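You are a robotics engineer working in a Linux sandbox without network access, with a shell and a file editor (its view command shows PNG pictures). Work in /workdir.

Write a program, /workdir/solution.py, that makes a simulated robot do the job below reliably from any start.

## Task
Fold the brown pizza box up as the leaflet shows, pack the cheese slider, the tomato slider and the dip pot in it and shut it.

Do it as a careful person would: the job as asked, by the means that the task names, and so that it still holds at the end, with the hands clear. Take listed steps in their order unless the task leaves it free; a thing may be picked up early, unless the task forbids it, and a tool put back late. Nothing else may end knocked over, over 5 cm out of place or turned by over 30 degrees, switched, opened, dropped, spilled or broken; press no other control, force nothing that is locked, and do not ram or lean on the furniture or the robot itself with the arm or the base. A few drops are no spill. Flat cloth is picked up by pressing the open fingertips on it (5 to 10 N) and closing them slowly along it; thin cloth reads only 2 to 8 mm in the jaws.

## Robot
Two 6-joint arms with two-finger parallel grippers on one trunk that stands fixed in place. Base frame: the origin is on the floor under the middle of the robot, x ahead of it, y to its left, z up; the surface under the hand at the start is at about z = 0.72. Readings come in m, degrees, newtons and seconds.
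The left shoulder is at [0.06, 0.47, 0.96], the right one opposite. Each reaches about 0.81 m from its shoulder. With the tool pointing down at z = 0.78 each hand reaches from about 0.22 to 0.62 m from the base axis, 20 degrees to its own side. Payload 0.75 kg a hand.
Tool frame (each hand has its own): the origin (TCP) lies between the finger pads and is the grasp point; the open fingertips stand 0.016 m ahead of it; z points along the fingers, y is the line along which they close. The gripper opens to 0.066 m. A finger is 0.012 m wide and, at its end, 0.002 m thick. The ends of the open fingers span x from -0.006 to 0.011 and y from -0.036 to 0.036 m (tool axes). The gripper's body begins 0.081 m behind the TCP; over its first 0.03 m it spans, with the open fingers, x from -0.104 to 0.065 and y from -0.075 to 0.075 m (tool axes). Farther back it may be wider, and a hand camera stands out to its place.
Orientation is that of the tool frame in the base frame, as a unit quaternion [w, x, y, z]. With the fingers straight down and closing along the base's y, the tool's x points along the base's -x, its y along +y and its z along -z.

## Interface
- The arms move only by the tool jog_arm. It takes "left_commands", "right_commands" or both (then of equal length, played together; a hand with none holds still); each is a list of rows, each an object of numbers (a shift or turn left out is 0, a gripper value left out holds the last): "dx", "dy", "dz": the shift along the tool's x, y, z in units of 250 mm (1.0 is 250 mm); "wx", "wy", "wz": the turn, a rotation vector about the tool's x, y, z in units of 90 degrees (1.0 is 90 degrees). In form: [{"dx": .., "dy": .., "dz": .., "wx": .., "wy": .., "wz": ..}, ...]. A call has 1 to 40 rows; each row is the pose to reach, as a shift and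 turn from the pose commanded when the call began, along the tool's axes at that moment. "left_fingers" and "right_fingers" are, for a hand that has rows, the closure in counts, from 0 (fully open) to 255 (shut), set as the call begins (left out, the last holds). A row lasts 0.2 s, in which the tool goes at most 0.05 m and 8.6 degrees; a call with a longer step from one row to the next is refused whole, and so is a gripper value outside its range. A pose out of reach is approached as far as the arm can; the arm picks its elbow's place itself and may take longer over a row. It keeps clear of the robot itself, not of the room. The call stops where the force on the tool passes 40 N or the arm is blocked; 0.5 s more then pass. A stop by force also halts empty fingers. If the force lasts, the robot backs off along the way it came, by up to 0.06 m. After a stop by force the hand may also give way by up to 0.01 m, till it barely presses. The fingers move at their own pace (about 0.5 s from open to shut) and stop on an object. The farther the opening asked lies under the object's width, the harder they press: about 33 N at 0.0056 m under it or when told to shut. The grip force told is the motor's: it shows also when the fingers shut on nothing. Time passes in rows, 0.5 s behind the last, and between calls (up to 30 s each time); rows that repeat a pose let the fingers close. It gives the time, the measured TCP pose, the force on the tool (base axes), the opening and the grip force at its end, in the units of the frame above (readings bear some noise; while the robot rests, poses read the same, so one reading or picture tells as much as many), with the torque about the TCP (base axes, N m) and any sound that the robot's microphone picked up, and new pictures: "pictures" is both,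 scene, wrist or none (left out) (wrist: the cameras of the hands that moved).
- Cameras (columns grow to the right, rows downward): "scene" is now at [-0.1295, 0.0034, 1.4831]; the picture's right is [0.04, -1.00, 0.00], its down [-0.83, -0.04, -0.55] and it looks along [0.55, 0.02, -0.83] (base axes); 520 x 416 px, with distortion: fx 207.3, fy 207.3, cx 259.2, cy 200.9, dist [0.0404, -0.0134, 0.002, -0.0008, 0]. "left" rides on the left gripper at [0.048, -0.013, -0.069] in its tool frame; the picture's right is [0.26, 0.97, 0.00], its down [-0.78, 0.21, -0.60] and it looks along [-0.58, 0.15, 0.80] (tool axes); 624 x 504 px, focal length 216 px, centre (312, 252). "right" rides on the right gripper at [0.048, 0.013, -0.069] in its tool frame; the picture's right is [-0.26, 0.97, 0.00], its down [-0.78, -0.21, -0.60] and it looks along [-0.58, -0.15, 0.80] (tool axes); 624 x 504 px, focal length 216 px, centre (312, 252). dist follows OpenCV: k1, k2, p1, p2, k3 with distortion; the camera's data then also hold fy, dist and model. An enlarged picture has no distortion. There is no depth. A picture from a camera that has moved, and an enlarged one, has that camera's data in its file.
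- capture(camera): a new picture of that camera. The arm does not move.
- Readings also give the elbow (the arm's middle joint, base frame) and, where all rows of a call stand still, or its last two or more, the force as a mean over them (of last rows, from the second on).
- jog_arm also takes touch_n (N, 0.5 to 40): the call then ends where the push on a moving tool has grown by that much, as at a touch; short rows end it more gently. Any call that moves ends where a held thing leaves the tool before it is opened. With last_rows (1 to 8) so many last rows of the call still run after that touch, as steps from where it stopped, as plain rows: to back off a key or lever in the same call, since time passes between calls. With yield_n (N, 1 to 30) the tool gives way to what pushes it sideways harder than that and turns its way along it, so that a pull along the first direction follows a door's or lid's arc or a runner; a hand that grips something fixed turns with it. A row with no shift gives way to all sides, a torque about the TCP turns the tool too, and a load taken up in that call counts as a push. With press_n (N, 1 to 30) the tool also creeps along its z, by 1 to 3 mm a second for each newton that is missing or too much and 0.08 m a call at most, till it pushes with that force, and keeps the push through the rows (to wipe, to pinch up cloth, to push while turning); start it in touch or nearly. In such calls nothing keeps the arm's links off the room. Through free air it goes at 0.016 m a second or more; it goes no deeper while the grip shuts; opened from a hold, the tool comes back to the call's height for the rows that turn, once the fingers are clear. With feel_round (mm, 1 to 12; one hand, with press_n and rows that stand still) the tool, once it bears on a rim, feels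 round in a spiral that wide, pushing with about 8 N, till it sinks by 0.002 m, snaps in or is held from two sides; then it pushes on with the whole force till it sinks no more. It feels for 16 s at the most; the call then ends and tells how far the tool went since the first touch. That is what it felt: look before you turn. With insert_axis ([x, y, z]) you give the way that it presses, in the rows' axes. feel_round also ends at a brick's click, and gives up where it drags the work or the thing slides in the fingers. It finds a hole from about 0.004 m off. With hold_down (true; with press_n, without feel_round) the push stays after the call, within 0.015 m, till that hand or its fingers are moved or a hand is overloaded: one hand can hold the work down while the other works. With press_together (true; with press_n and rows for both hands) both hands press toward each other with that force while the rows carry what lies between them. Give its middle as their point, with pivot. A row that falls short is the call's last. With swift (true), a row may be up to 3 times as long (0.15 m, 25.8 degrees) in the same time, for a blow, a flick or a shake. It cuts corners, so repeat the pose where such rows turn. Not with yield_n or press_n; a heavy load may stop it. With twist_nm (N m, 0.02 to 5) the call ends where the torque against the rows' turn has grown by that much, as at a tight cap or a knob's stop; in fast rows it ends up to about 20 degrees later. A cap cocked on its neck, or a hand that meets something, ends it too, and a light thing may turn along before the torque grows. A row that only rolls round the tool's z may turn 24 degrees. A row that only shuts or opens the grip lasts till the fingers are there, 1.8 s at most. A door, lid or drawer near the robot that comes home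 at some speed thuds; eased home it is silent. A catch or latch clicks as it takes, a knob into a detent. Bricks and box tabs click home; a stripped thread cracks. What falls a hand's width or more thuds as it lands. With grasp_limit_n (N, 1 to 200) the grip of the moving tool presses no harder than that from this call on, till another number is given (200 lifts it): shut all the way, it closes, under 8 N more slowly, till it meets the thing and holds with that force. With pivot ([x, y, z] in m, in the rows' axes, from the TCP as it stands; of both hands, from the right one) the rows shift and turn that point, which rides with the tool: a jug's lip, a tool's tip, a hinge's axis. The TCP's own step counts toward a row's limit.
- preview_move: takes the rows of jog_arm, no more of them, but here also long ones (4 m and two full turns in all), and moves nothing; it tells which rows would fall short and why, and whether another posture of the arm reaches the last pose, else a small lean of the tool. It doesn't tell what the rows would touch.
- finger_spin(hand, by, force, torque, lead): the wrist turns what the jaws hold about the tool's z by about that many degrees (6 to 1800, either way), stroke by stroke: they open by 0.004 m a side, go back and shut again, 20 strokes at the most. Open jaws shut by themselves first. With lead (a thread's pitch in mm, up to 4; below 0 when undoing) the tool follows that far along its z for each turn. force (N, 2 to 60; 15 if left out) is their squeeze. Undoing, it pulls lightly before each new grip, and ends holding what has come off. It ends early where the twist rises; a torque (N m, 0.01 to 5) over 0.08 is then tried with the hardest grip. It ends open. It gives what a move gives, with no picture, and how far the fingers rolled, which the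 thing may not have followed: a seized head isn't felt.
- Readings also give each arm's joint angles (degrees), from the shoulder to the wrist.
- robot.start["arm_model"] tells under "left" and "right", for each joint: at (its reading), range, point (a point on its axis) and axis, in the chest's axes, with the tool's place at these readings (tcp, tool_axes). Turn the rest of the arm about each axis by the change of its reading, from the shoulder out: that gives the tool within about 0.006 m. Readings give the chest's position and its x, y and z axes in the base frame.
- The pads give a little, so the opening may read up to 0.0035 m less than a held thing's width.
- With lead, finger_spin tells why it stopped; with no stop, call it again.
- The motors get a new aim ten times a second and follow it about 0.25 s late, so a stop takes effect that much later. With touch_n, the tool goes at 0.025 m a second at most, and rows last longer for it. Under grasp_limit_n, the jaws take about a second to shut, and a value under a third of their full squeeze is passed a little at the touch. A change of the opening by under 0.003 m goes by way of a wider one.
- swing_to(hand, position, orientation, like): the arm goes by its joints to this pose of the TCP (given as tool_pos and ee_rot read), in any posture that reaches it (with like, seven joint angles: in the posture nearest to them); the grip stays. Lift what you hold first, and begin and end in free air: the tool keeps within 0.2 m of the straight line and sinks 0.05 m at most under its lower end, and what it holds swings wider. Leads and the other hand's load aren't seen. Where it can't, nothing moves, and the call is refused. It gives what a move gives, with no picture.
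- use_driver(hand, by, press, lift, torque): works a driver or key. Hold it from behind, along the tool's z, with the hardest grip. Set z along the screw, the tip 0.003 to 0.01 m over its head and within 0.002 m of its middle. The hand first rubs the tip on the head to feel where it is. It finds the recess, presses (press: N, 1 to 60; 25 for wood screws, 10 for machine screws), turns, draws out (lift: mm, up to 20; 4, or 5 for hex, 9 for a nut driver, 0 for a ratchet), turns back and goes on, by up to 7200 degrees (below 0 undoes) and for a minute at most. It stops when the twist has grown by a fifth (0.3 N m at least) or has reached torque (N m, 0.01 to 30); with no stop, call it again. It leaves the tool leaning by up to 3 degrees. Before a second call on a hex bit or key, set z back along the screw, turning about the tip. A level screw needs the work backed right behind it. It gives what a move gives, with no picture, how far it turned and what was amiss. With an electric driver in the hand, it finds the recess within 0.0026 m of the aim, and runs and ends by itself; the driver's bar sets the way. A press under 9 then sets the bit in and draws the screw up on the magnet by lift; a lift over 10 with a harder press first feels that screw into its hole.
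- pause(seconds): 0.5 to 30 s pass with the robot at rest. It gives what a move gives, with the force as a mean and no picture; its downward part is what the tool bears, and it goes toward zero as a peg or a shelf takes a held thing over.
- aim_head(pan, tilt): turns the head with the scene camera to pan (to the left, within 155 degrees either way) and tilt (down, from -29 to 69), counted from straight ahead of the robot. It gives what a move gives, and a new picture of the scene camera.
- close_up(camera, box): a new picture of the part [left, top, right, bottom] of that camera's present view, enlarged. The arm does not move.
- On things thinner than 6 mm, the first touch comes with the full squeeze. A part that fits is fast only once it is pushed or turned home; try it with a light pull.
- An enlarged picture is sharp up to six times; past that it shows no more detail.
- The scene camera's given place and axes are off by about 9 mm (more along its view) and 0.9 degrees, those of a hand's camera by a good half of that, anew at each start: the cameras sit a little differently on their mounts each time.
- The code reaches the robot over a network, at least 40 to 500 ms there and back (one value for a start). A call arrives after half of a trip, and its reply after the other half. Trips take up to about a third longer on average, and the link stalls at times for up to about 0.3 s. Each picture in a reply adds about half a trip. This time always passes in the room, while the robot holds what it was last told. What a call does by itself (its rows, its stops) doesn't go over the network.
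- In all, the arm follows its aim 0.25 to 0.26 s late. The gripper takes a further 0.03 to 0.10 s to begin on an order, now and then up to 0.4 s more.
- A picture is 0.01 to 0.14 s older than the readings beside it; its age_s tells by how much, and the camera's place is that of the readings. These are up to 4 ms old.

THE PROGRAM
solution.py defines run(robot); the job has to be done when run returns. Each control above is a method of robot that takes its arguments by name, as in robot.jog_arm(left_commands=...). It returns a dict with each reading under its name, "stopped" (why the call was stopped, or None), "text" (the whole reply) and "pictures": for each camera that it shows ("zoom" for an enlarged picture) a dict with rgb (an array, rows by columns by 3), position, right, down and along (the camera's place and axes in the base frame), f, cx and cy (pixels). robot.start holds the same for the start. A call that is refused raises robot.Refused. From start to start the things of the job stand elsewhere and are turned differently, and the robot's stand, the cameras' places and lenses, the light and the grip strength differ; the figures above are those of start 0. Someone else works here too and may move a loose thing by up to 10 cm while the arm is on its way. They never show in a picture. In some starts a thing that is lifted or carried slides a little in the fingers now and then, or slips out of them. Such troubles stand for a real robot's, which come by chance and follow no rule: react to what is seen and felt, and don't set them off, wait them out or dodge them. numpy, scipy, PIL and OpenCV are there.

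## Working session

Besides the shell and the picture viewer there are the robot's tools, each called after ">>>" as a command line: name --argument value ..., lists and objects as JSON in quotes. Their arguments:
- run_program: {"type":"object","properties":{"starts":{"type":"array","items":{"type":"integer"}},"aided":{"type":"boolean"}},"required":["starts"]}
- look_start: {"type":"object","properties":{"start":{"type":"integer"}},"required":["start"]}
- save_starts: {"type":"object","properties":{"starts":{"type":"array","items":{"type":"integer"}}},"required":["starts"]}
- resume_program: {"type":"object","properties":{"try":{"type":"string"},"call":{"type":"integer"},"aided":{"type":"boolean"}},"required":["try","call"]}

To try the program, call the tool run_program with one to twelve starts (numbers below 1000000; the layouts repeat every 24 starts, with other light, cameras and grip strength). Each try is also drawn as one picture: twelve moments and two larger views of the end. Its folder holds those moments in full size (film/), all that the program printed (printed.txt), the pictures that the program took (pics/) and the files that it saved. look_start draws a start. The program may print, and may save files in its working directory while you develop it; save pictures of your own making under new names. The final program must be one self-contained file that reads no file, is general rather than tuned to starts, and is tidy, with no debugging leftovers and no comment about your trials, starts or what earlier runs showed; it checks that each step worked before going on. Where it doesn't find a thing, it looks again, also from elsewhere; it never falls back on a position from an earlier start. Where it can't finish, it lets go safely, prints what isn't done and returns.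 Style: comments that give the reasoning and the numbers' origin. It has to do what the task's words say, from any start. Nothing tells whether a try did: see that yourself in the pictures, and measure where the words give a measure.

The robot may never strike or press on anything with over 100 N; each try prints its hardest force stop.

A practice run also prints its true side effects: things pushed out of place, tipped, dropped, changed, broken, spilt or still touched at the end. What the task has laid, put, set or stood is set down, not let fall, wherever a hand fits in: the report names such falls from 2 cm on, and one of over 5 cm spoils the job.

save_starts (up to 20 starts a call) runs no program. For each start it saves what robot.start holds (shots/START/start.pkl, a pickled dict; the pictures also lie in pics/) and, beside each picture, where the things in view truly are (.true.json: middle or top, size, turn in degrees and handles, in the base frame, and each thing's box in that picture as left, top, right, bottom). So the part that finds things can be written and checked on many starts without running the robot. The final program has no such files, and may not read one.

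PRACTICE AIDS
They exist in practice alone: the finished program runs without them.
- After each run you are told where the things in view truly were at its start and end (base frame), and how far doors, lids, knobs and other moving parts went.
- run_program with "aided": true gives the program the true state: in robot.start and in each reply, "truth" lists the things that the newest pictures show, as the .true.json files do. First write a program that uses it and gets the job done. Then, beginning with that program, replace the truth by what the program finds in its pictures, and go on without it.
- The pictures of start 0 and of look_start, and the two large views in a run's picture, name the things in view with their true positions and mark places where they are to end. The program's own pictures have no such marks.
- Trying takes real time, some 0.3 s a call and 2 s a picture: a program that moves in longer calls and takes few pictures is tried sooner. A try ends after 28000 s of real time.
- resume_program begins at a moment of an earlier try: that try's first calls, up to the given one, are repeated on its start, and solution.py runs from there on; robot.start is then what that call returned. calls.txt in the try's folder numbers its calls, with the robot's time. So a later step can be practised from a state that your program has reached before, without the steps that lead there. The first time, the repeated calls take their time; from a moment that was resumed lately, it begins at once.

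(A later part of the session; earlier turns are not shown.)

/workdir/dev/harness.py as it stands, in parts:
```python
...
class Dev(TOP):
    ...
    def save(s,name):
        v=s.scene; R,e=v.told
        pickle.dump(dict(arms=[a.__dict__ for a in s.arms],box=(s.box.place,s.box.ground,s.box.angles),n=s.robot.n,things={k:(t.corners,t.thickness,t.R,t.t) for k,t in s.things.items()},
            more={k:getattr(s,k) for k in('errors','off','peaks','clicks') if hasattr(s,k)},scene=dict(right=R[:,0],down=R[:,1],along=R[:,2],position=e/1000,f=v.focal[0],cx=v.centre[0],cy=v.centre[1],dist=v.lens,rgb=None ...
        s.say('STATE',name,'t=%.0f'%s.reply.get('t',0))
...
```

```bash
cd /workdir/src; sed -n 1,380p f_fold.py
```

```text
# ---------------------------------------------------------------- folding
# Measured on this card: a crease bent to some angle springs back to 0.64 of what that exceeds 15 degrees,
# and resists with about 1.6 N mm a radian for each mm of its length.

HOLD_FORCE = 24.0       # on the base: with the finger's friction enough for the folds, and well under the 40 N stop
EDGE_PUSH = 12.5        # on a flat panel's edge: enough to lift it past its yield, less than the holder bears
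FOLD_GAP = 40.0
WALL_HEIGHT = 58.0
STRIP = tuple(TUCKED)
NOSE_UP = 36.0                  # what the back wall's crease keeps of a right angle, under the box's weight
SPREAD = {'side': 70, 'fron': 55, 'wing': 32, 'flap': 64}      # how far from its middle a panel's edge is worked at
CURLED = 48.0                   # bent this far in all at the wall top, the strip is too short for the inner finger
STRIP_SPOTS = (22, 52, 82)      # along the inner wall's edge: on a tab or clear of both
# Where the box is wished to be (x, y, heading) for each part of the work. They follow from the robot's build:
# there both arms reach with bent wrists, and the panels that rise pass its plate. best_place fits them to the room.
PLACES = {name: np.array(place, float) for name, place in {
    'side-': (311, -191, 45), 'side+': (345, -215, 42), 'back ear+': (378, -205, 46), 'ears': (305, -160, 47),
    'front wall': (310, -175, 48), 'lid': (518, -4, 46), 'packing': (358, -100, 68)}.items()}


def rest_after(peak):
    return 0.64 * max(peak - 15, 0)


def peak_for(rest):
    return rest / 0.64 + 15


def fold_force(angle, rest, length, radius):
    return 1.6 * length * np.radians(max(angle - max(rest, rest_after(angle)), 0)) / radius


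def some_of(steps, count):
    """Evenly spaced steps of a stroke, enough to plan it by."""
    return [steps[k] for k in np.linspace(0, len(steps) - 1, count).astype(int)]


def stacked(ways):
    """Tips and axes of many strokes, from a list of their steps."""
    return np.stack([way[0] for way in ways], 1), np.stack([way[1] for way in ways], 1)


def outer_finger(R, outward, gap):
    """From between the jaws to the end of the finger that lies toward 'outward'."""
    y = R[..., 1]
    return y * np.sign(np.sum(y * outward, axis=-1, keepdims=True)) * gap / 2


def under_edge(edge, radial, outward, depth, R, gap=FOLD_GAP):
    """Where the tip is when a panel's edge has ridden 'depth' up the outer finger's face.

    Once the panel is steeper than the finger, the finger's end pushes on its face, that far from the edge.
    """
    along = np.cross(UP, outward)
    down = unit(R[..., 2] - np.multiply.outer(R[..., 2] @ along, along))
    steeper = (-radial @ outward > down @ outward)[..., None]
    return edge + depth * np.where(steeper, -radial, down) - outer_finger(R, outward, gap)


class Folder(Watcher):
    """The folds. One hand presses the box on the table, the other works."""

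    def __init__(self, robot):
        super().__init__(robot)
        self.peaks = {}             # how far each crease has been bent
        self.flat = False           # whether the strip was last taken to lie flat

    def insist(self, what, done, action, panel, tries, place=None, slack=6):
        """Bring the box to its place and attempt a step at a panel, until the look after it shows that it is done."""
        self.shy = 0.0
        for _ in range(tries):
            if done():
                return
            if place is not None:
                self.bring(place + [min(self.shy, 21), 0, 0], slack)
            self.attempt(what, action, panel)
        if not done():
            raise GiveUp(f'could not {what}')

    def attempt(self, what, action, panel=None):
        before = self.box
        for step in (action, self.withdraw):
            try:
                step()
            except Miss as miss:
                print(f'Trouble on the way to {what}: {miss}')
        self.look(panel, before)

    def withdraw(self):
        """Take all push off both hands, loosen their hold and lift them the way that is freest."""
        for arm in self.arms:
            if arm.force.any():
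                arm.q = arm.measured()
            if arm.holding:
                self.release(arm, self.opening(arm) + 20)
        paths = {}
        for arm in self.arms:
            tip, R = arm.pose()
            if tip[2] < TABLE + 75:
                ups = UP - np.linspace(0, 1, 4)[:, None] * R[:, 2] * [1, 1, 0] / max(-R[2, 2], 0.5)
                tips = tip + ups[:, None] * np.linspace(0, TABLE + 85 - tip[2], 7)[1:, None]
                space = np.nan_to_num(self.free_space(arm, arm.solve(tips, R), arm.gap), nan=-99)
                freest = np.minimum(space, 20).sum(1).argmax()
                paths[arm] = self.straight(arm, [Way(tip, R), Way(tips[freest, -1], R, step=25)])
        if paths:
            self.play(paths)

    def stand_clear(self):
        for step in (self.withdraw, lambda: self.park(self.left), lambda: self.park(self.right)):
            try:
                step()
            except Miss as miss:
                print(f'Trouble in drawing back: {miss}')

    def best_place(self, wish, shapes, margin, *tasks):
        """The place nearest the wished one where the box, in all these shapes, keeps a margin to the room.

        Each task lists ways (arm, opening, tips, axes) to work at the box as it stands; one should be possible there.
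        """
        here = self.box.place
        points = np.concatenate([rim_points(shape)[::6] for shape in shapes]
                                + [slab.world(np.c_[slab.corners, 0 * slab.offsets])
                                   for shape in shapes for slab in shape.solids()])
        outside = {name: solid for name, solid in (self.things | {'plate': PLATE}).items()
                   if name == 'tray' or self.box.slabs['base'].distance(solid.t) > 5}
        best = wish
        for spread in (35, 25, 10, 4):
            places = best + self.rng.normal(0, spread, (200, 3)) * [1, 1, 0.18] * np.arange(200).clip(0, 1)[:, None]
            turns = rot(2, np.radians(places[:, 2] - here[2]))

            def there(points):
                return (points - here * [1, 1, 0]) @ np.swapaxes(turns, 1, 2) + (places * [1, 1, 0])[:, None]

            # If it cannot be helped, the tray may be nudged; the leaflet less so, and the rest not at all.
            cost = norm((places - wish) * [1, 1, 4])
            for name, solid in outside.items():
                overlap = np.maximum(margin - solid.distance(there(points), sideways=True).min(1), 0)
                cost += {'tray': 0.5, 'leaflet': 4}.get(name, 20) * overlap ** 2
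            for task in tasks:
                hardships = []
                for arm, gap, tips, R in task:
                    q = arm.solve(there(tips), turns[:, None] @ R)
                    clear = np.nan_to_num(np.minimum(clearance(arm.balls(q, gap), self.room()), arm.off_plate(q, gap)))
                    hardships.append((np.maximum(6 - joint_room(q), 0) ** 2 + np.maximum(14 - clear, 0) ** 2).max(1))
                cost += 2 * np.min(hardships, axis=0)
            best = places[cost.argmin()]
        return best

    def pressing_plans(self, arm, spots, boxes, keep=300, dragged=None):
        """Ways to press with the shut fingers on one of the spots (u, v) of the panels that lie on the table."""
        n = 900
        home = unit((arm.shoulder - boxes[0].at(*spots[0])) * [1, 1, 0])
        R = tilted(home, self.rng.uniform(-30, 52, n), self.rng.uniform(-42, 42, n), self.rng.uniform(-180, 180, n))
        choice = self.rng.integers(len(spots), size=n)
        spots = np.c_[np.array(spots)[choice], CARD + resting_height(R)]
        places = [boxes[0]] + [dragged] * bool(dragged)
        tips = np.stack([box.slabs[box.ground].world(spots) for box in places], 1)
        tilt = np.degrees(np.arccos(-R[:, 2, 2]))
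        flat = [name for name in PANELS if all(box.axes(name)[2, 2] > 0.99 for box in boxes)]
        cost = 0.1 * tilt + np.maximum(tilt - 42, 0) + 2 * choice * bool(dragged)
        return self.rate(arm, R, tips, 0, boxes + places[1:], flat, cost, keep)

    def ridge_plans(self, arm, u, alongs, boxes):
        """Ways to press on the wall top with the shut fingers, their broad way across it so that they stay on it."""
        n, (out, along, _) = 400, self.box.axes()
        lean, ahead = self.rng.uniform(-45, 45, n), self.rng.uniform(-12, 12, n)
        R = tilted(along, lean, -ahead, self.rng.choice([0, 180], n) + self.rng.uniform(-25, 25, n))
        spots = np.c_[np.full(n, u), self.rng.choice(alongs, n), WALL_HEIGHT + resting_height(R)]
        return self.rate(arm, R, self.box.slabs['base'].world(spots)[:, None], 0, boxes,
                         (*STRIP, 'side+', 'front ear+', 'front ear-'), abs(lean) / 8 + abs(ahead) / 4, 100)

    def team(self, options):
        """Of several (worker's plans, holder's plans), the best pair."""
        score, work, hold = max((self.pair(*option) for option in options), key=lambda found: found[0])
        if work is None:
            raise Miss('there is no room for both hands')
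        return work, hold

    def make_room(self, arm, postures):
        """Park the other hand if it is near any of these postures."""
        other = self.other(arm)
        if arm_to_arm(arm.balls(postures), other.balls()).min() < 30 and not other.force.any():
            self.park(other)

    def hover(self, arm, tip, R, gap):
        """Come to a place above the work and take out what the arm is off there."""
        self.fly(arm, tip, R, gap)
        self.move(arm, Way(tip, R), rest=1)
        if not self.other(arm).force.any():
            self.check_place()

    def press(self, plan, force=HOLD_FORCE):
        tip, R = plan.tips[0], plan.R
        self.make_room(plan.arm, plan.q)
        self.hover(plan.arm, tip + UP * 18, R, 0)
        self.move(plan.arm, Way(tip, R, step=6), Way(tip, R, -UP * force), rest=1)
        excess = self.felt(plan.arm) - HOLD_FORCE - 2
        if excess > 2:      # it has met the card early
            self.move(plan.arm, Way(tip, R, -UP * max(force - excess, force / 2)), rest=1)
        # With the joints' friction, leaning may show twofold in the reading, which has to stay under the force stop.
        plan.arm.brace = max(34 - self.felt(plan.arm), 4) / 2

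    def drag(self, place):
        """Drag the flat blank under two pressing fingers, which grip the card a little better than the table does.

        They press far apart and near the corners of panels, or the table's friction would win in a turn;
        for the same reason the finger that goes less far presses less.
        """
        start, end = self.box, self.box.moved(place)
        spots = {self.left: [(120, 130), (120, 80), (70, 130), (75, 80), (175, 75), (120, 40)],
                 self.right: [(-120, -130), (-70, -130), (-120, -80), (-75, -80), (-170, -75), (-75, -40)]}
        plans = self.team([[self.pressing_plans(arm, spots[arm], [start], 40, end) for arm in self.arms]])
        travels = [norm(plan.tips[1] - plan.tips[0]) for plan in plans]
        loads = {plan.arm: 5 + 9 * travel / max(travels) for plan, travel in zip(plans, travels)}
        for plan in plans:
            self.press(plan, loads[plan.arm])
        aims = {plan.arm: plan.tips[0] for plan in plans}
        for share in (1, 0.6, 0.6):
            left = [(plan.tips[1] - plan.arm.pose(plan.arm.measured())[0]) * [1, 1, 0] for plan in plans]
            if max(norm(left)) < 5 or max(map(self.felt, self.arms)) > 30:
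                break
            paths = {}
            for plan, d in zip(plans, left):
                tips = np.linspace(aims[plan.arm], aims[plan.arm] + d * share, int(max(norm(left)) / 10) + 3)
                force = 2.5 * d / max(norm(d), 5) - UP * loads[plan.arm]
                paths[plan.arm] = [(plan.arm.solve(tip, plan.R), force) for tip in [*tips, tips[-1]]]
                aims[plan.arm] = tips[-1]
            if any(joint_room(path[-1][0]) < -9 for path in paths.values()):
                break
            self.play(paths)
        self.box = end

    def pinch(self, arm, force=14):
        """Shut the jaws on card, so lightly that their opening still shows whether there is any."""
        arm.holding = True
        self.move(arm, gap=0, rest=5, grasp_limit_n=force)
        if self.opening(arm) < 0.7:
            raise Miss('the jaws shut on nothing')

    def release(self, arm, gap):
        arm.holding = False
        self.move(arm, gap=gap, rest=2, grasp_limit_n=200)

    def pinch_pose(self, box, name, along, depth, side, flip):
        """Tip and axes for the jaws astride a standing wall, 'depth' down from its top, the wrist leaning along it."""
        crease, angle = box.crease(name), box.angles[name]
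        z = -np.multiply.outer(cos(side), crease.radial(angle)) - np.multiply.outer(sin(side), crease.along)
        tip = (crease.middle + crease.radial(angle) * (PANELS[name].reach - depth)
               + crease.normal(angle) * PANELS['wall top'].reach / 2 * (name == 'front wall')
               + np.multiply.outer(along, crease.along))
        return tip, frame(z, np.multiply.outer(flip, crease.normal(angle)))

    def holding_plans(self, arm, boxes, name, depth, swivel=False):
        """Ways to come down astride a standing wall, go along with all these boxes and leave it again.

        With 'swivel' the hand keeps its axes and lets the wall turn between the fingers.
        """
        n, path = 300, [boxes[0], *boxes, boxes[-1]]
        along, side = self.rng.uniform(-1, 1, n) * SPREAD[name[:4]], self.rng.uniform(-35, 35, n)
        flip = self.rng.choice([-1, 1], n)
        tips, R = stacked([self.pinch_pose(box, name, along, depth, side, flip) for box in path])
        if swivel:
            R[:] = R[:, :1]
        tips[:, [0, -1]] -= R[..., 2][:, [0, -1]] * (depth + 20)
        return self.rate(arm, R, tips, 32, path, STRIP if name == 'front wall' else [name],
                         abs(along) / 20 + abs(side) / 8)

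    def grab(self, plan, force):
        """Pinch a wall as planned. Returns the ways from there on."""
        ways = [Way(*pose) for pose in zip(plan.tips, plan.R)]
        self.make_room(plan.arm, plan.q)
        self.hover(plan.arm, *ways[0][:2], 32)
        self.move(plan.arm, ways[1])
        self.pinch(plan.arm, force)
        return ways[1:]

    def take_hold(self, boxes, walls, depth=24, force=14):
        """Pinch one of the walls with the hand that goes best along with the boxes. Returns the arm and its ways."""
        plans = [plan for name in walls for arm in self.arms for plan in self.holding_plans(arm, boxes, name, depth)]
        if not plans:
            raise Miss('no hand can get hold of the box')
        plan = max(plans, key=lambda plan: plan.score)
        return plan.arm, self.grab(plan, force)

    def shift(self, place, walls):
        """Pinch one of the standing walls and slide the box along the table."""
        arm, (start, end, away) = self.take_hold([self.box, self.box.moved(place)], walls)
        self.move(arm, *[way._replace(tip=way.tip + UP * 3) for way in (start, end)], end, rest=1)
        self.box = self.box.moved(place)
        self.release(arm, 32)
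        self.move(arm, away)

    def edge_stroke(self, name, start, peak, R, swing, along):
        """Box and way for each step of the stroke that raises a panel whose edge is off the table.

        Past upright the hand leans back by 'swing' more, which spares reach.
        """
        crease, reach = self.box.crease(name), PANELS[name].reach
        # At the flap the arm is so stiff that the finger has to stay off the table, or it would jam there.
        steps, first_depth = [], np.clip(reach * sin(start) - 5 * (name == 'flap'), 0, 12)
        for angle in np.linspace(start, peak, int((peak - start) / 6) + 2):
            depth = np.interp(angle, [start + 15, start + 50], [first_depth, 12])
            axes = about(crease.along, swing * np.interp(angle, [70, 125], [0, 1])) @ R
            tip = under_edge(crease.point(angle, reach, along), crease.radial(angle), crease.out, depth, axes)
            force = (0.8 * fold_force(angle, start, 176, reach - depth) * crease.normal(angle)
                     - np.interp(angle, [25, 55], [6, 0]) * crease.radial(angle))
            steps.append((self.box.folded({name: angle}), Way(tip, axes, force)))
        return steps

    def lifter(self, name):
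        """The arm whose wrist is well bent at a panel's edge. A straight one is stiff and jams on the table."""
        return self.right if name in ('side-', 'wing-', 'flap') else self.left

    def plan_lift(self, name, stroke, alongs, inwards, off_line=20):
        """Both hands' parts in a stroke that starts at the edge of a panel; the holder presses in line with it.

        The open hand leans 15 degrees away from the panel, so that the finger's face is a steep ramp.
        Returns the holder's plan, the working arm, its axes at the first touch, and the stroke's arguments.
        """
        box, crease, n = self.box, self.box.crease(name), 250
        lean, side = self.rng.uniform(10, 22, n), self.rng.uniform(17, 28, n) * self.rng.choice([-1, 1], n)
        flip, swing = self.rng.choice([0, 180], n), self.rng.uniform(0, 28, n)
        R = tilted(crease.out, lean, side, flip)
        first = tilted(crease.out, self.rng.uniform(3, lean - 4), -3 * np.sign(side), flip + 12 * np.sign(side))
        options = []
        for along in alongs:
            steps = stroke(R, swing, along)
            boxes, ways = zip(steps[0], *some_of(steps, 5), steps[1])
            tips = np.stack([way.tip for way in ways], 1)
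            tips[:, :2] += crease.out * 8
            tips[:, -1] += UP * 15 - crease.out * 50        # where the soft arm jumps to if the finger slips off
            axes = np.stack([first] + [way.R for way in ways[1:]], 1)
            spots = [(crease.middle + crease.along * (along + aside) - crease.out * inward - box.at(0, 0))
                     @ box.axes()[:2].T for aside in (-off_line, 0, off_line) for inward in inwards]
            cost = 0.5 * abs(lean - 15) + 0.3 * (abs(side) - 17) + abs(along) / 25 + swing / 20
            touched = STRIP if name == 'front wall' else [name]
            for arm in self.arms:
                plans = self.rate(arm, axes, tips, FOLD_GAP, boxes, touched, cost + 40 * (arm is not self.lifter(name)))
                options.append(([plan._replace(index=(plan.index, along)) for plan in plans],
                                self.pressing_plans(self.other(arm), spots, list(boxes[1:6:2]))))
        work, hold = self.team(options)
        i, along = work.index
        return hold, work.arm, first[i], (R[i], swing[i], along)

    def engage_edge(self, arm, R, tip, force, outward):
        """Bring the finger down beside the edge, onto the table if the edge is low, and up to it."""
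        low = tip[2] - abs(R[2, 1]) * FOLD_GAP / 2 < TABLE + 2
        tip, down = tip + UP * 4.9 * abs(R[2, 0]), -UP * 5 * low
        self.hover(arm, tip + outward * 8 + UP * 12, R, FOLD_GAP)
        self.move(arm, Way(tip + outward * 7, R, NO_FORCE, 5), Way(tip + outward * 7, R, down), Way(tip, R, down, 4),
                  Way(tip, R, force + down), rest=1)

    def start_lift(self, arm, first, R, crease, reach, along, last_push=EDGE_PUSH):
        """Flat card offers no gap to get under: push on its edge, and return the ways that lift it by 33 degrees.

        One corner of the finger's end takes the edge up by friction. That would slip at about 15 degrees,
        so after 4 mm the hand rocks from the axes 'first' to R, which walks the other corner under the edge.
        """
        corner = np.array([4.9 * np.sign(R[2, 0]), 0, 0])

        def way(angle, axes):
            tip = crease.point(angle, reach, along) - outer_finger(axes, crease.out, FOLD_GAP) - axes @ corner
            force = (fold_force(angle, 0, 176, reach) * crease.normal(angle)
                     - np.interp(angle, [12, 28], [EDGE_PUSH, last_push]) * crease.radial(angle))
            return Way(tip, axes, force, 3)

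        ways = [way(0, first), way(5, first), way(8, frame(R[:, 2], first[:, 1])), way(9, R)]
        self.engage_edge(arm, first, ways[0].tip, ways[0].force, crease.out)
        return ways + [way(angle, R) for angle in range(12, 34, 3)]

    def overbend(self, name, rest):
        """How far to bend a crease for it to rest at 'rest': further each time that it has stayed short."""
        now, last = self.box.angles[name], self.peaks.get(name, 0)
        more = np.clip((rest - now) / 0.64, 6, 15) if last and now > rest_after(last) - 20 else 0
        return max(peak_for(rest), last + more)

    def check_edge(self, arm):
        """An edge that bears on the finger pushes the jaws open, which the gripper's motor feels."""
        if self.reply[arm.name + '_grip_force'] < 0.5:
            raise Miss('the edge slipped off the finger')
```

```bash
cd /workdir/src; sed -n 380,730p f_fold.py
```

```text
            raise Miss('the edge slipped off the finger')

    def lift(self, arm, ways, up=UP):
        """Follow ways that lift something, and on by what the arm trails them: a centimetre, when it is stretched."""
        self.move(arm, *ways, rest=1)
        last = ways[-1]
        for _ in range(2):
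            if not arm.holding:
                self.check_edge(arm)
            low = (ways[-1].tip - arm.pose(arm.measured())[0]) @ up
            if low > 2:
                last = last._replace(tip=last.tip + up * min(low, 18))
                self.move(arm, last, rest=1)

    def raise_panel(self, name, rest):
        """Fold a panel up from the table and past its place."""
        peak, crease, start = self.overbend(name, rest), self.box.crease(name), self.box.angles[name]
        alongs = np.linspace(-1, 1, 5) * SPREAD[name[:4]]
        hold, arm, first, (R, swing, along) = self.plan_lift(
            name, lambda *how: self.edge_stroke(name, 0, peak, *how), alongs, (100, 120, 140, 155),
            20 if start < 8 else 45)
        self.press(hold)
        if start < 8:
            self.lift(arm, self.start_lift(arm, first, R, crease, PANELS[name].reach, along))
            tip = arm.pose()[0]
            self.move(arm, Way(tip, R), Way(tip + crease.out * 18, R))
            start = 6
        steps = self.edge_stroke(name, start, peak, R, swing, along)
        self.engage_edge(arm, R, steps[0][1].tip, steps[0][1].force, crease.out)
        self.move(arm, *[way for _, way in steps[:5]], rest=1)
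        if start < 30:
            self.check_edge(arm)
        self.move(arm, *[way for _, way in steps[5:]], rest=1)
        self.box, self.peaks[name] = self.box.folded({name: rest_after(peak)}), peak
        self.take(self.robot.pause(seconds=10))
        back = [way for box, way in steps if box.angles[name] > rest_after(peak) - 20][::-3]
        self.move(arm, *[Way(way.tip, way.R, step=20) for way in back[1:]])

    def ear_stroke(self, name, peak, lean, flip):
        """Box and way for each step that turns a pinched ear, the wrist leaning toward the ear's crease.

        The jaws reach 13 mm down and cross the top edge 39 mm from the crease, which leaves the inner finger
        room up to 156 degrees. On the way they bring the side wall to 87 degrees, where the ear's lower edge
        still clears the card under it.
        """
        side, steps = PANELS[name].parent, []
        start, upright = self.box.angles[name], self.box.angles[side]
        for angle in np.linspace(start, peak, int((peak - start) / 5.9) + 2):
            box = self.box.folded({name: angle, side: np.interp(angle, [start, start + 25], [upright, 87])})
            crease = box.folded({side: min(box.angles[side] + 5, 87)}).crease(name)
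            up = crease.along * np.sign(crease.along[2])
            z = np.multiply.outer(sin(lean), crease.radial(angle)) - np.multiply.outer(cos(lean), up)
            u, v = np.sign(PANELS[name].hinge)
            steps.append((box, Way(box.at(u * (88.2 + 39), v * 150.2, CARD / 2, name) + z * 13,
                                   frame(z, np.multiply.outer(flip, crease.normal(angle))))))
        return steps

    def turn_ear(self, name, rest):
        """Pinch an ear and roll the hand about its crease. A mere push would lean the softer side wall over."""
        peak, gap = min(self.overbend(name, rest), 156), 20 if name == 'back ear+' else 30
        lean, flip = np.tile(np.arange(-15, 28, 3.0), 2), np.repeat([1, -1], 15)
        steps = self.ear_stroke(name, peak, lean, flip)
        boxes, ways = zip(*some_of(steps, 7))
        tips, R = stacked(ways)
        u, v = np.sign(PANELS[name].hinge)
        spots = [(a, b) for a in (-40, 0, 40, 55) for b in (-40, 0, 40) if np.hypot(a - 75 * u, b - 70 * v) > 125]
        spots += [(a, b) for a in (165, 178, 193) for b in (30, 55, 68, 82)]
        work, hold = self.team([(self.rate(arm, R, tips, 20, boxes, [name, PANELS[name].parent], abs(lean) / 5),
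                                 self.pressing_plans(self.other(arm), spots, list(boxes[::3]))) for arm in self.arms])
        arm, steps = work.arm, self.ear_stroke(name, peak, lean[work.index], flip[work.index])
        self.press(hold, 16)
        first = steps[0][1]
        self.hover(arm, first.tip - first.R[:, 2] * 32, first.R, gap)
        self.move(arm, first)
        self.pinch(arm)
        self.move(arm, *[way for _, way in steps], gap=0, rest=1, grasp_limit_n=200)
        self.box, self.peaks[name] = self.box.folded({name: rest_after(peak) - 3}), peak
        self.take(self.robot.pause(seconds=15))
        self.move(arm, *[way for box, way in steps[-2::-1] if box.angles[name] > rest_after(peak) - 6])
        self.release(arm, 24)

    def strip(self, wall, top):
        """The box with its front wall at an angle, and the two creases of the wall top sharing the angle 'top'."""
        return self.box.folded({'front wall': wall, 'wall top': top / 2, 'inner wall': top / 2})

    def strip_stroke(self, R, swing, along):
        """Box and way for each step that raises the front wall, from the free edge of the inner wall on.

        A push out there would fold the wall top over before the wall is up. So as soon as that edge is off
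        the table, the finger goes in under it, as near to the wall top as lets the other finger clear the ears.
        """
        foot, steps = self.box.crease('front wall'), []
        walls = np.linspace(max(self.box.angles['front wall'], 22), 89, 12)
        for wall, top, lever in [(0, 0, 51.5), (0, 34, 51.5)] + [(wall, 22, 6) for wall in walls]:
            box = self.strip(wall, top)
            finger = box.crease('inner wall').point(top / 2, lever, along)
            steps.append((box, Way(finger - outer_finger(R, foot.out, FOLD_GAP), R,
                                   0.8 * fold_force(wall, 0, 196, 68) * foot.normal(wall))))
        return steps

    def raise_strip(self):
        hold, arm, first, (R, swing, along) = self.plan_lift('front wall', self.strip_stroke, STRIP_SPOTS,
                                                             (110, 130, 150))
        self.press(hold)
        ways, out = [way for _, way in self.strip_stroke(R, swing, along)[2:]], self.box.axes()[0]
        edge = self.box.at(204.8, along, 0, 'inner wall')
        # Pictures hardly tell an edge just off the table from a flat one, so in doubt both ways take turns.
        self.flat = edge[2] < TABLE + (8 if self.flat else 18)
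        if self.flat:       # the push eases off, or the soft arm would jump far in once the edge rides up the finger
            self.lift(arm, self.start_lift(arm, first, R, self.strip(0, 0).crease('wall top'), 58.3, along, 7))
        else:
            beside = edge - outer_finger(R, out, FOLD_GAP) + out * 12
            self.hover(arm, beside + UP * 15, R, FOLD_GAP)
            self.move(arm, Way(beside - UP * min(edge[2] - TABLE - 1, 20), R))
        self.move(arm, ways[0]._replace(force=-3 * out, step=7), *ways[1:], rest=1)
        self.box = self.strip(rest_after(89), 15)
        self.take(self.robot.pause(seconds=12))
        tip = ways[-1].tip
        self.move(arm, *[Way(tip + out * ahead + UP * up, R, step=15) for ahead, up in ((35, 5), (65, 35), (70, 70))])

    def tuck_stroke(self, side, flip, along):
        """Box, way and opening for each step that folds the wall top over and the inner wall down.

        The inner finger first presses hard just inside the wall top, which bends that alone, then goes out on
        the inner wall and leads it down. The hand leans outward, so that the other finger gets behind the front
        wall; closing, it keeps that from springing back, and the wall top ends up between the two.
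        """
        out, steps = self.box.axes()[0], []
        rest = [self.box.angles[name] for name in STRIP]
        # The three angles, how far out on the inner wall the finger is, the hand's lean and its downward push.
        keys = [(78, 14, 12, 35, 28, 0), (86, 22, 19, 35, 28, 1), (88, 34, 27, 35, 28, 2), (88, 47, 29, 35, 30, 3),
                (88, 57, 30, 34, 33, 3), (88, 58, 30, 24, 35, 5), (88, 60, 30, 15, 35, 7), (88, 72, 36, 14, 33, 10),
                (88, 82, 46, 16, 29, 10), (88, 86, 58, 21, 22, 8), (89, 86, 68, 30, 13, 5), (89, 86, 72, 44, 4, 2)]
        keys = [(*rest, 34, 28, 0)] * 2 + keys
        for k, (wall, top, inner, lever, lean, push) in enumerate(keys):
            box, R = self.box.folded(dict(zip(STRIP, (wall, top, inner)))), tilted(out, lean + 0 * side, side, flip)
            crease, foot = box.crease('inner wall'), box.crease('front wall')
            finger = crease.point(inner, lever, along)
            if k < 2:       # down beside the free edge, then in under it
                finger += out * (20 * crease.radial(inner) @ out + 12) + UP * 25 * (k == 0)
            gap = 56
            if k > 1 and top + inner > 80:
                gap = (finger - foot.point(wall, 0)) @ foot.normal(wall) / cos(lean + wall - 90) + 1
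            steps.append((box, Way(finger + outer_finger(R, out, gap), R, -UP * push), gap))
        return self.catch_stroke(side, flip, along) + steps[7:] if sum(rest[1:]) > CURLED else steps

    def catch_stroke(self, side, flip, along):
        """The first steps for a strip that has sprung back curled: the outer finger stands the front wall up."""
        foot, start, steps = self.box.crease('front wall'), self.box.angles['front wall'], []
        walls = np.r_[start, start, np.linspace(start, 88, 5), 88, 88]
        for k, (wall, gap) in enumerate(zip(walls, [FULL_GAP] * 7 + [57, 48])):
            R = tilted(foot.out, np.interp(wall, [20, 88], [55, 35]) + 0 * side, side, flip)
            tip = under_edge(foot.point(wall, 55, along), foot.radial(wall), foot.out,
                             np.clip(55 * sin(wall) - 4, 0, 12), R, gap)
            way = Way(tip + foot.out * 14 * (k < 2) - R[..., 2] * 25 * (k == 0), R,
                      0.6 * fold_force(wall, start, 196, 43) * foot.normal(wall))
            steps.append((self.box.folded({'front wall': wall}), way, gap))
        return steps

    def tuck_strip(self):
        """Fold the wall top over and the inner wall down, working in line with a tab."""
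        side, flip, along = np.tile(np.arange(-28, 29, 2.0), 2), np.repeat([0, 180], 29), 50
        out = self.box.axes()[0]
        spots = [(u, v) for u in (-60, -45, -30) for v in (-40, -20, 0, 20, 40)]
        steps = self.tuck_stroke(side, flip, along)
        boxes, ways, _ = zip(*some_of(steps, 7))
        tips, R = stacked(ways)
        work, hold = self.team([(self.rate(arm, R, tips, 40, boxes, STRIP, abs(abs(side) - 20) / 3),
                                 self.pressing_plans(self.other(arm), spots, [box for box, _, _ in steps[2:11]]))
                                for arm in self.arms])
        arm, steps = work.arm, self.tuck_stroke(side[work.index], flip[work.index], along)
        self.press(hold)
        self.hover(arm, *steps[0][1][:2], steps[0][2])
        for _, way, gap in steps[1:]:
            self.move(arm, way, gap=gap, rest=1)
            if gap < 45 and (arm.pose(arm.measured())[0] - way.tip) @ out > 3:
                arm.q = arm.measured()      # left out there by its friction, the hand would press on the wall itself
                self.move(arm, way._replace(tip=way.tip - out * 2), rest=1)
        self.box = self.box.folded(TUCKED)
        self.seat_tabs(arm, along, steps[-1][1].R)
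        self.release(arm, 30)

    def seat_tabs(self, arm, along, R):
        """Squeeze the foot of the inner wall home.

        The tabs are 2 mm too long to pass and scrape over the base. A slight lift eases that,
        and an outward pull adds to the squeeze.
        """
        out, gap = self.box.axes()[0], self.opening(arm)
        self.move(arm, Way(self.box.at(93 - gap / 2, along, 9), R, -UP * 3), gap=gap + 2, rest=3)
        for pull in (0, 3, 5, 7, 0, 7, 9, 0, 9, 11):
            gap = self.opening(arm)
            if gap < 11:
                return self.press_tabs(arm, Way(self.box.at(96 - gap / 2, along, 12), R))
            self.move(arm, Way(self.box.at(96 - gap / 2, along, 12), R, UP * 3 + out * pull), gap=0, rest=4)
        raise Miss('the inner wall did not come home')

    def press_tabs(self, arm, way):
        """A hard squeeze has brought the tabs over their slots; under a light one they can be pushed in."""
        for push in (0, 10, 18):
            self.move(arm, Way(way.tip - UP * push / 8, way.R, -UP * push), gap=0, rest=4, grasp_limit_n=10)
        self.move(arm, way)

    def push_tabs(self):
        """Squeeze again, with the jaws leaning in a little so that they bear on the inner wall's foot, not its top."""
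        upright = self.box.folded({'front wall': self.rng.uniform(91, 93)})
        arm, (way, away) = self.take_hold([upright], ['front wall'], 44.5, 200)
        self.press_tabs(arm, way)
        self.release(arm, 32)
        self.move(arm, away)

    def bring(self, place, slack=6):
        """Slide the box to a place where the hands have room: by a wall if one stands, else flat."""
        if self.box.tucked and self.clicks < 2:     # until the tabs have clicked, the wall may spring open
            return 0
        walls = [name for name in ('side-', 'side+') if self.box.angles[name] > 60 and self.box.ground == 'base']
        walls += ['front wall'] * self.box.tucked
        slides = 0
        while slides < 4 and norm((self.box.place - place) * [1, 1, 2.5]) > slack:
            self.attempt('slide the box', lambda: self.shift(place, walls) if walls else self.drag(place))
            slides += 1
        return slides

    def fold(self, name, rest, least, how, place, slack):
        """Fold a panel so that it should rest at 'rest', until the pictures show it beyond 'least'."""
        self.insist(f'fold the {name}', lambda: self.box.angles[name] > least, lambda: how(name, rest), name, 9,
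                    place, slack)

    def clear_place(self, name, wish):
        """A place near the wished one where the named panel can swing up, and a hand can work at it."""
        works = []
        for along, side in itertools.product(np.array([-1, 0, 1]) * SPREAD[name[:4]], (-18.0, 18.0)):
            steps = self.edge_stroke(name, 0, 145, tilted(self.box.crease(name).out, 13.0, side), 15, along)
            tips, R = (np.array(part) for part in zip(*[way[:2] for _, way in steps[::11]]))
            works.append((self.lifter(name), FOLD_GAP, tips, R))
        return self.best_place(wish, [self.box.folded({name: angle}) for angle in (0, 45, 60, 85)], 8, works)

    def fold_sides(self):
        for name, slack in (('side-', 16), ('side+', 6)):
            self.fold(name, 85, 82, self.raise_panel, self.clear_place(name, PLACES[name]), slack)

    def fold_ears(self):
        """Once the ear next to the robot's plate is in, the box can come nearer to the left arm."""
        way = self.ear_stroke('back ear+', 90, np.array([9.0]), np.array([1]))[0][1]
        R = tilted(self.box.axes()[1], np.array([30.0]), 0.0, 90.0)
        place = self.best_place(PLACES['back ear+'], [self.box], 5, [(self.right, 20, way.tip, way.R)],
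                                [(self.left, 0, self.box.at(u, 80)[None], R) for u in (180, 195)])
        self.bring(place, 7)
        self.look('back ear+')      # under the plate it was out of sight, and it may have been bent there
        self.fold('back ear+', 91, 84, self.turn_ear, place, 7)
        place = self.best_place(PLACES['ears'], [self.box], 12)
        for name, least in (('front ear+', 81), ('front ear-', 81), ('back ear-', 84)):
            self.fold(name, 91, least, self.turn_ear, place, 12)

    def work_front(self):
        wall, top, inner = (self.box.angles[name] for name in STRIP)
        if self.box.tucked:
            self.push_tabs()
        elif wall > 42 or top + inner > CURLED:
            self.tuck_strip()
        else:
            self.raise_strip()

    def fold_front(self):
        R = tilted(self.box.axes()[0], np.array([10, 15]), np.array([-3, 20]))
        works = [(self.left, FOLD_GAP, np.array([self.box.at(193, v)] * 2), R) for v in STRIP_SPOTS]
        self.insist('fold the front wall until both tabs click', lambda: self.box.tucked and self.clicks >= 2,
                    self.work_front, 'front wall', 18, self.best_place(PLACES['front wall'], [self.box], 8, works), 10)

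    def pitched(self, pitch, place, bend=0.0):
        """The box with its nose up. Its lid lies flat on the table once the pitch has passed the crease's bend."""
        return Box(place, 'lid', self.box.angles | {'back wall': max(pitch, bend), 'lid': 0}, max(bend - pitch, 0))

    def rock_up(self):
        """Fold the back wall by tipping the rest of the box up about its crease.

        The box stays nose up, as far as the crease keeps its bend. So it can slide on over the things in
        front of it, which brings its lid out from under the robot's plate, flat and in reach.
        """
        start, bend, peak = self.box.place, self.box.angles['back wall'], 97
        end = self.best_place(PLACES['lid'], [self.pitched(NOSE_UP - 5, start)], 12)
        pitches = np.r_[np.linspace(bend * (self.box.ground == 'lid'), peak, 13), np.linspace(peak, NOSE_UP, 7)[1:]]
        shares = np.interp(np.maximum.accumulate(pitches) - pitches[0], [0, 20, 45, peak], [0, 0.5, 0.95, 1])
        boxes = [self.pitched(pitch, start + (end - start) * share, bend) for pitch, share in zip(pitches, shares)]
        arm, ways = self.take_hold(boxes, ['front wall'], 38, 200)
        self.box = boxes[-1]
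        self.move(arm, *ways[:13], rest=1)
        self.take(self.robot.pause(seconds=10))
        self.move(arm, *ways[13:-1])
        self.release(arm, 32)
        self.move(arm, ways[-1])

    def fold_back(self):
        self.insist('fold the back wall', lambda: self.box.ground == 'lid' and self.box.angles['back wall'] > 25,
                    self.rock_up, 'back wall', 4)

    def start_flap(self, name, rest=20):
        """The right wrist is too straight at the flap to lift its edge by friction.

        So that hand holds the flap down instead, while the left one raises the lid by its wing.
        """
        angles = np.r_[np.linspace(0, peak_for(rest), 5), np.linspace(rest, 0, 3)]
        boxes = [Box(self.box.place, name, self.box.angles | {name: angle, 'wing+': 74}) for angle in angles]
        spots = [(u, v) for u in (-336, -344) for v in (-45, -25, -5, 15)]
        work, hold = self.team([(self.holding_plans(self.left, boxes, 'wing+', 24, swivel=True),
                                 self.pressing_plans(self.right, spots, boxes[:5:2]))])
        self.press(hold, 20)
        arm, ways, hinge = work.arm, self.grab(work, 10), self.box.crease(name)
        # The box's weight, the crease and the twist in the pinch take about 4.5 N; the stretched arm is soft.
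        lifts = [way._replace(force=4.5 * unit(np.cross(hinge.along, way.tip - hinge.middle))) for way in ways[1:5]]
        self.lift(arm, lifts, unit(lifts[-1].force))
        self.box = self.box.folded({name: rest})
        self.take(self.robot.pause(seconds=3))
        self.move(arm, ways[5])
        self.move(hold.arm, Way(hold.tips[0], hold.R), Way(hold.tips[0] + UP * 35 - hold.R[:, 2] * 20, hold.R))
        self.move(arm, *ways[6:-1], rest=1)
        self.release(arm, 32)
        self.move(arm, ways[-1])

    def raise_flap(self, name, rest):
        if self.box.angles[name] > 11:      # its edge is then high enough for a finger
            self.raise_panel(name, rest)
        else:
            self.start_flap(name)

    def fold_lid(self):
        """The wings have to stand upright to go in. The flap is left short, so that it rubs and holds the lid."""
        steps = [('wing-', 83, 81, self.raise_panel, 14), ('wing+', 78, 68, self.raise_panel, 14),
                 ('flap', 62, 55, self.raise_flap, 10),
                 ('wing+', 83, 81, self.raise_panel, 14)]        # it has been bent back as a handle
        for name, rest, least, how, slack in steps:
            self.fold(name, rest, least, how, self.clear_place(name, PLACES['lid']), slack)

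    def rock_down(self):
        """Put the box back on its base. The lid rises as the nose comes down, and passes the robot's plate."""
        start, pitch, boxes = self.box.place, self.box.angles['back wall'], [self.box]
        for share, way in ((0.15, 0.1), (0.3, 0.25), (0.45, 0.45), (0.6, 0.65), (0.75, 0.85), (0.88, 1), (1, 1)):
            shape = Box(start, 'lid', self.box.angles, pitch * share)
            place = self.best_place(start + (PLACES['packing'] - start) * way, [shape], 12)
            boxes.append(Box(place, 'lid', self.box.angles, pitch * share))
        arm, ways = self.take_hold(boxes, ['front wall'], 38, 200)
        self.move(arm, *ways[:-1], rest=1)
        self.box = Box(place, 'base', self.box.angles)
        self.release(arm, 32)
        self.move(arm, ways[-1])

    def stand(self):
        self.insist('put the box on its base', lambda: self.box.ground == 'base', self.rock_down, 'back wall', 4)
```

```bash
cd /workdir/src; cat g_pack.py
```

```text
# ---------------------------------------------------------------- packing and shutting

# The items' shapes as circles (radius, height), measured in pictures, and the colours that show them:
# a slider has far more red than blue, the pot's lid far more red than green.
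Item = namedtuple('Item', 'radius height circles colour')
SLIDER = Item(27.5, 42.0, ((25, 2), (27, 10), (27.5, 27), (22, 36), (10, 41)), (0, 2, 0.85))
POT = Item(26.0, 28.0, ((26, 28),), (0, 1, 0.6))
ITEMS = {'cheese slider': SLIDER, 'tomato slider': SLIDER, 'dip pot': POT}
FLOOR = TABLE + 3.5     # the tray's and the box's alike
GENTLE_GRIP = 4.0       # buns dent from 7 N on
LOOSE_GAP = 62.0        # lets an item go without shoving its neighbours
GRIP_HEIGHT = 27.0      # of the TCP over an item's underside
CARRY_HEIGHT = 69.0     # of an item's underside: just over the walls
# Places in the box (u, v) that keep an item a centimetre from where the flap and the wings come down.
SLOTS = [(u, v) for u in (-42, -22, -2, 18, 38) for v in (-50, -25, 0, 25, 50)]


def item_slab(name, foot):
    radius, height = ITEMS[name].radius - 3, ITEMS[name].height
    return Slab([(radius * cos(a), radius * sin(a)) for a in range(0, 360, 30)], height, t=np.array(foot, float))


def silhouette(item, foot, eye, step):
    """Points on an item's outline, seen from the eye, and outward steps there."""
    around = np.c_[cos(np.arange(0, 360, 10)), sin(np.arange(0, 360, 10))]
    cloud = np.concatenate([np.c_[around * radius, np.full(36, FLOOR + height)] for radius, height in item.circles])
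    outward = around @ frame(foot - eye, np.array([0.0, 1, 0]))[:, :2].T
    return cloud[(cloud @ outward.T).argmax(0)], outward * step


def find_item(views, item, foot, reach, taken=()):
    """Where such an item stands, within reach of 'foot' and not at a place taken; None if none shows."""
    images = [view.stronger(*item.colour) for view in views]
    for reach, step in ((reach, 7), (9, 1.5), (2, 0.5)):
        places = grid([*foot[:2], 0], reach, step)
        for other in taken:
            places = places[norm(places[:, :2] - other[:2]) > (48 if step > 2 else 0)]
        place, contrast = best_match([(view, image, *silhouette(item, foot, view.eye, step + 1.5))
                                      for view, image in zip(views, images)], places)
        foot = np.r_[place[:2], FLOOR]
        if step > 2 and contrast < 0.3:
            return None
    return foot


class Packer(Folder):
    def survey(self):
        """Find the three items, wherever they are. Of the two sliders, the tomato one shows more red."""
        middle = np.array([520.0, 0.0, FLOOR])
        for tries in range(3):
            views = [self.zoom_view(middle, 430)] + [self.hand_view(arm) for arm in self.arms if tries]
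            feet = []
            for item in (POT, SLIDER, SLIDER):
                foot = find_item(views, item, middle, 400, feet)
                feet += [] if foot is None else [foot]
            if len(feet) == 3:
                break
            self.look_around()
        else:
            raise GiveUp('the sliders and the dip pot are not all to be seen')
        red, body = views[0].stronger(*POT.colour), grid([0, 0, 18], 27, 1.5)
        feet[1:] = sorted(feet[1:], key=lambda foot: sample(red, views[0].project(foot + body)).mean())
        for name, foot in zip(('dip pot', 'cheese slider', 'tomato slider'), feet):
            self.things[name] = item_slab(name, foot)
        if not any(map(self.packed, ITEMS)):
            self.things['tray'] = find_tray(views[0], np.mean(feet, axis=0))

    def spot(self, arm, name):
        """From close above, the hand's own camera tells best where its fingers will meet the item."""
        foot = find_item([self.hand_view(arm)], ITEMS[name], self.things[name].t, 14)
        if foot is None:
            raise Miss(f'the {name} is not where it was')
        return foot

    def packed(self, name):
        u, v, _ = self.box.axes() @ (self.things[name].t - self.box.at(0, 0))
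        return abs(u + 2) < 60 and abs(v) < 68

    def grips(self, foot, gap, *gone):
        """Either hand's poses at an item that stands at 'foot', worst first; 'index' tells how the item is held."""
        lean, veer, flip = (a.ravel() for a in np.meshgrid(np.arange(0, 50, 3.5), np.arange(-90, 91, 10), (90, 270)))
        things, plans = self.things, []
        self.things = {name: slab for name, slab in things.items() if name not in (*gone, 'tray')}
        for arm in self.arms:
            R = rot(2, np.radians(veer)) @ tilted(unit((arm.shoulder - foot) * [1, 1, 0]), lean, 0 * lean, flip)
            tips = np.array([foot, [*foot[:2], TABLE + CARRY_HEIGHT]]) + UP * GRIP_HEIGHT + (R @ TIP)[:, None]
            plans += [plan._replace(index=(arm, lean[plan.index], flip[plan.index])) for plan in self.rate(
                arm, R, tips, gap, [self.box], ['base'], lean / 6 + abs(veer) / 20, len(R))][::-1]
        self.things = things
        return plans

    def plan_packing(self, name):
        """The poses at the item and at its slot, chosen so that those still to come find room for the fingers too.

        The hand leans alike in both, so the item stays level.
        """
        names = [name] + [other for other in ITEMS if other != name and not self.packed(other)]
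        feet = np.array([self.box.at(*slot) for slot in SLOTS] + [self.things[n].t for n in ITEMS if n not in names])
        picks = [{plan.index: plan for plan in self.grips(self.things[other].t, FULL_GAP, *names[:k + 1])}
                 for k, other in enumerate(names)]
        places, scores, crowding = {}, {}, {}
        for slot, foot in enumerate(feet[:len(SLOTS)]):
            plans = self.grips(foot, LOOSE_GAP, *ITEMS)
            if plans:
                places[slot] = plans
                scores[slot] = [np.array([min(plan.score, pick[plan.index].score) if plan.index in pick and
                                          abs(plan.q - pick[plan.index].q).max() < 2.2 else -np.inf for plan in plans])
                                for pick in picks]
                balls = np.array([plan.balls[0] for plan in plans])[:, None] - feet[:, None]
                clear = np.maximum(norm(balls[..., :2]) - 27.5, balls[..., 2] - 42) - RADII
                crowding[slot] = 3 * np.maximum(6 - clear.min(-1), 0)
        best, taken = (-np.inf,), list(range(len(SLOTS), len(feet)))
        for slots in itertools.permutations(places, len(names)):
            apart = min(norm(a - b) for a, b in itertools.combinations(feet[[*slots, *taken]], 2))
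            if apart > 59:
                values = [scores[slot][k] - crowding[slot][:, [*slots[:k], *taken]].sum(1)
                          for k, slot in enumerate(slots)]
                worth = min(map(np.max, values)) + np.mean([value.max() for value in values]) + 2 * min(apart, 68)
                if worth > best[0]:
                    best = worth, places[slots[0]][values[0].argmax()]
        if len(best) == 1:
            raise Miss(f'no hand can take the {name} to a free place in the box')
        return picks[0][best[1].index], best[1]

    def pack_item(self, name):
        pick, place = self.plan_packing(name)
        arm, (grasp, lifted, placed, over) = pick.arm, [Way(tip, plan.R) for plan in (pick, place) for tip in plan.tips]
        self.make_room(arm, np.r_[pick.q, place.q])
        self.hover(arm, *lifted[:2], FULL_GAP)
        shift = self.spot(arm, name) - self.things[name].t
        grasp, lifted = (way._replace(tip=way.tip + shift) for way in (grasp, lifted))
        self.approach(arm, grasp, ITEMS[name].height - 2)
        arm.holding = True
        self.move(arm, gap=0, rest=8, grasp_limit_n=GENTLE_GRIP)
        self.check_held(arm, name)
        try:
            self.move(arm, lifted._replace(step=15), over._replace(step=20))
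            self.check_held(arm, name)
            self.check_place()
            self.approach(arm, placed._replace(tip=placed.tip - UP), 12)
        except Miss:
            if self.opening(arm) > ITEMS[name].radius:      # still held: put it back rather than let it fall
                tip, R = arm.pose()
                self.move(arm, Way(np.r_[tip[:2], lifted.tip[2]], R), lifted._replace(step=20), grasp)
            raise
        self.things[name] = item_slab(name, placed.tip - placed.R @ TIP - UP * GRIP_HEIGHT)
        self.release(arm, LOOSE_GAP)
        self.move(arm, over._replace(step=15))

    def approach(self, arm, way, height):
        """Come straight down to a way, taking out what the arm is off at some height above it."""
        above = way._replace(tip=way.tip + UP * height)
        self.move(arm, above._replace(tip=above.tip + UP * 6, step=15), rest=1)
        self.settle(arm)
        self.move(arm, above, way._replace(step=6), rest=1)

    def check_held(self, arm, name):
        if self.opening(arm) < ITEMS[name].radius:
            raise Miss(f'the {name} is not in the fingers')

    def pack(self):
        """Each time all three are looked for anew: one may have been moved, or have slipped out on the way."""
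        for _ in range(8):
            self.survey()
            if self.bring(self.best_place(PLACES['packing'], [self.box], 12), 35):
                self.survey()
            names = [name for name in ITEMS if not self.packed(name)]
            if not names:
                return
            self.attempt(f'pack the {names[0]}', lambda: self.pack_item(names[0]))
        raise GiveUp(f'could not pack the {names[0]}')

    def lid_stroke(self, back, side, flip, along):
        """Box, way and opening for each step that swings the lid over and leads its flap in behind the front wall.

        The rear finger pushes the lid up and slides toward its end, which pulls the back wall upright before the
        wings reach the ears. Then it slides back, and the front finger comes down on the flap and bends it in.
        """
        out, steps = self.box.axes()[0], []
        wall, lid, flap = (self.box.angles[name] for name in ('back wall', 'lid', 'flap'))
        # Back wall, lid and flap, how far the rear finger is from the lid's end, the lean, the opening and the push.
        keys = [(wall + (90 - wall) * f, lid + (38 - lid) * f, flap, np.interp(f, [0, 0.6, 1], [18, 36, 15]),
                 -back * (1 - f), 66, 0) for f in np.linspace(0, 1, 13)]
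        keys += [(90, 45, flap, 14, 0, 66, 0), (90, 53, flap, 16, 0, 66, 0), (90, 59, flap, 32, 0, 66, 0),
                 (90, 64, flap, 48, 2, 66, 1), (90, 66, 85, 53, 7, 62, 3), (90, 67, 100, 55, 11, 57, 5),
                 (90, 68, 110, 55, 13, 52, 6), (90, 73, 108, 55, 12, 53, 6), (90, 78, 105, 55, 10, 54, 6)]
        for wall, lid, flap, depth, lean, gap, push in keys:
            box = self.box.folded({'back wall': wall, 'lid': lid, 'flap': flap})
            crease, R = box.crease('lid'), tilted(out, lean + 0 * side, side, flip)
            tip = under_edge(crease.point(lid, PANELS['lid'].reach, -along), crease.radial(lid), -out, depth, R, gap)
            steps.append((box, Way(tip, R, crease.normal(lid) * min(lid / 30, 1.4) - out * push), gap))
        return steps

    def shut_lid(self):
        n, out, options = 150, self.box.axes()[0], []
        back, side, flip = self.rng.uniform(-15, 25, n), self.rng.uniform(-25, 25, n), self.rng.choice([0, 180], n)
        for along in (-30, 0):
            steps = self.lid_stroke(back, side, flip, along)
            boxes, ways, _ = zip(*some_of(steps, 8))
            tips, R = stacked(ways)
            plans = self.rate(self.right, R, tips, FULL_GAP, boxes, ('lid', 'flap', *STRIP),
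                              abs(side) / 4 + abs(back) / 8)
            options.append(([plan._replace(index=(plan.index, along)) for plan in plans],
                            self.ridge_plans(self.left, 90, (80, 86), [self.box, steps[-1][0]])))
        work, hold = self.team(options)
        arm, (i, along) = work.arm, work.index
        steps = self.lid_stroke(back[i], side[i], flip[i], along)
        self.press(hold, 16)
        first = steps[0][1]
        self.hover(arm, first.tip - out * 8 - first.R[:, 2] * 30, first.R, FULL_GAP)
        self.move(arm, first._replace(tip=first.tip - out * 8))
        self.move(arm, *[way for _, way, _ in steps[:15]], rest=1)
        for _, way, gap in steps[15:]:
            self.move(arm, way, gap=gap, rest=1)
        self.box = self.box.folded({'back wall': 90, 'lid': 78, 'flap': 90})
        self.move(arm, steps[-1][1]._replace(force=-UP), gap=FULL_GAP, rest=1)
        holder = hold.arm
        self.move(holder, Way(hold.tips[0], hold.R), Way(hold.tips[0] + UP * 20 + out * 25, hold.R))
        R = tilted(out, 0.0, side[i], flip[i])
        self.move(arm, *[Way(self.box.at(60, along, height), R, -UP * push, 5)
                         for height, push in ((74, 3), (66, 5), (59, 8), (58, 10))], rest=1)
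        self.take(self.robot.pause(seconds=20))
        self.box = self.box.folded({'lid': 90})
        self.move(arm, *[Way(self.box.at(60, along, height), R) for height in (62, 75, 110)], rest=1)

    def shut(self):
        """Shut is when the lid lies level, within what the pictures can tell."""
        self.insist('shut the lid', lambda: self.box.angles['back wall'] + self.box.angles['lid'] > 174, self.shut_lid,
                    'lid', 3, self.best_place(PLACES['packing'], [self.box], 12), 45)
```

```bash
cd /workdir/runs; for s in 200 201 203; do ls 060_start$s/pics/*.png | tail -16 | xargs -n1 basename | tr '\n' ' '; echo; done
```

```text
644_zoom.png 651_zoom.png 652_left.png 653_right.png 654_zoom.png 657_zoom.png 658_left.png 663_zoom.png 670_zoom.png 671_left.png 672_right.png 673_zoom.png 676_zoom.png 698_zoom.png 699_left.png 700_right.png 
569_zoom.png 577_zoom.png 578_left.png 579_right.png 580_zoom.png 583_zoom.png 584_left.png 589_zoom.png 596_zoom.png 597_left.png 598_right.png 599_zoom.png 602_zoom.png 624_zoom.png 625_left.png 626_right.png 
739_zoom.png 742_zoom.png 743_right.png 748_zoom.png 756_zoom.png 757_left.png 758_right.png 759_zoom.png 762_zoom.png 774_zoom.png 775_left.png 776_right.png 779_zoom.png 800_zoom.png 801_left.png 802_right.png 
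```

```bash
cat > /tmp/ends.py <<'E'
import sys,glob
from PIL import Image, ImageDraw
run=sys.argv[1]; starts=sys.argv[2:]
W=390;H=312
im=Image.new('RGB',(W*4,H*len(starts)))
for r,s in enumerate(starts):
    fs=sorted(glob.glob(f'/workdir/runs/{run}_start{s}/pics/*.png'),key=lambda f:int(f.split('/')[-1].split('_')[0]))
    # last survey: zoom right after a right picture and followed by zoom
    k=max(i for i in range(1,len(fs)-2) if 'right' in fs[i-1] and 'zoom' in fs[i] and int(fs[i].split('/')[-1].split('_')[0])==int(fs[i-1].split('/')[-1].split('_')[0])+1)
    for c,f in enumerate([fs[k-3],fs[-3],fs[-2],fs[-1]]):
        a=Image.open(f).convert('RGB').resize((W,H),Image.LANCZOS); ImageDraw.Draw(a).text((4,4),s+' '+f.split('/')[-1],fill=(255,0,0))
        im.paste(a,(c*W,r*H))
im.save('/tmp/ends.png')
E
python3 /tmp/ends.py 060 200 201 203 204 205 206; cp /tmp/ends.png /tmp/ends_a.png; python3 /tmp/ends.py 060 207 208 209 210 211; cp /tmp/ends.png /tmp/ends_b.png
```

```text
(no output)
```

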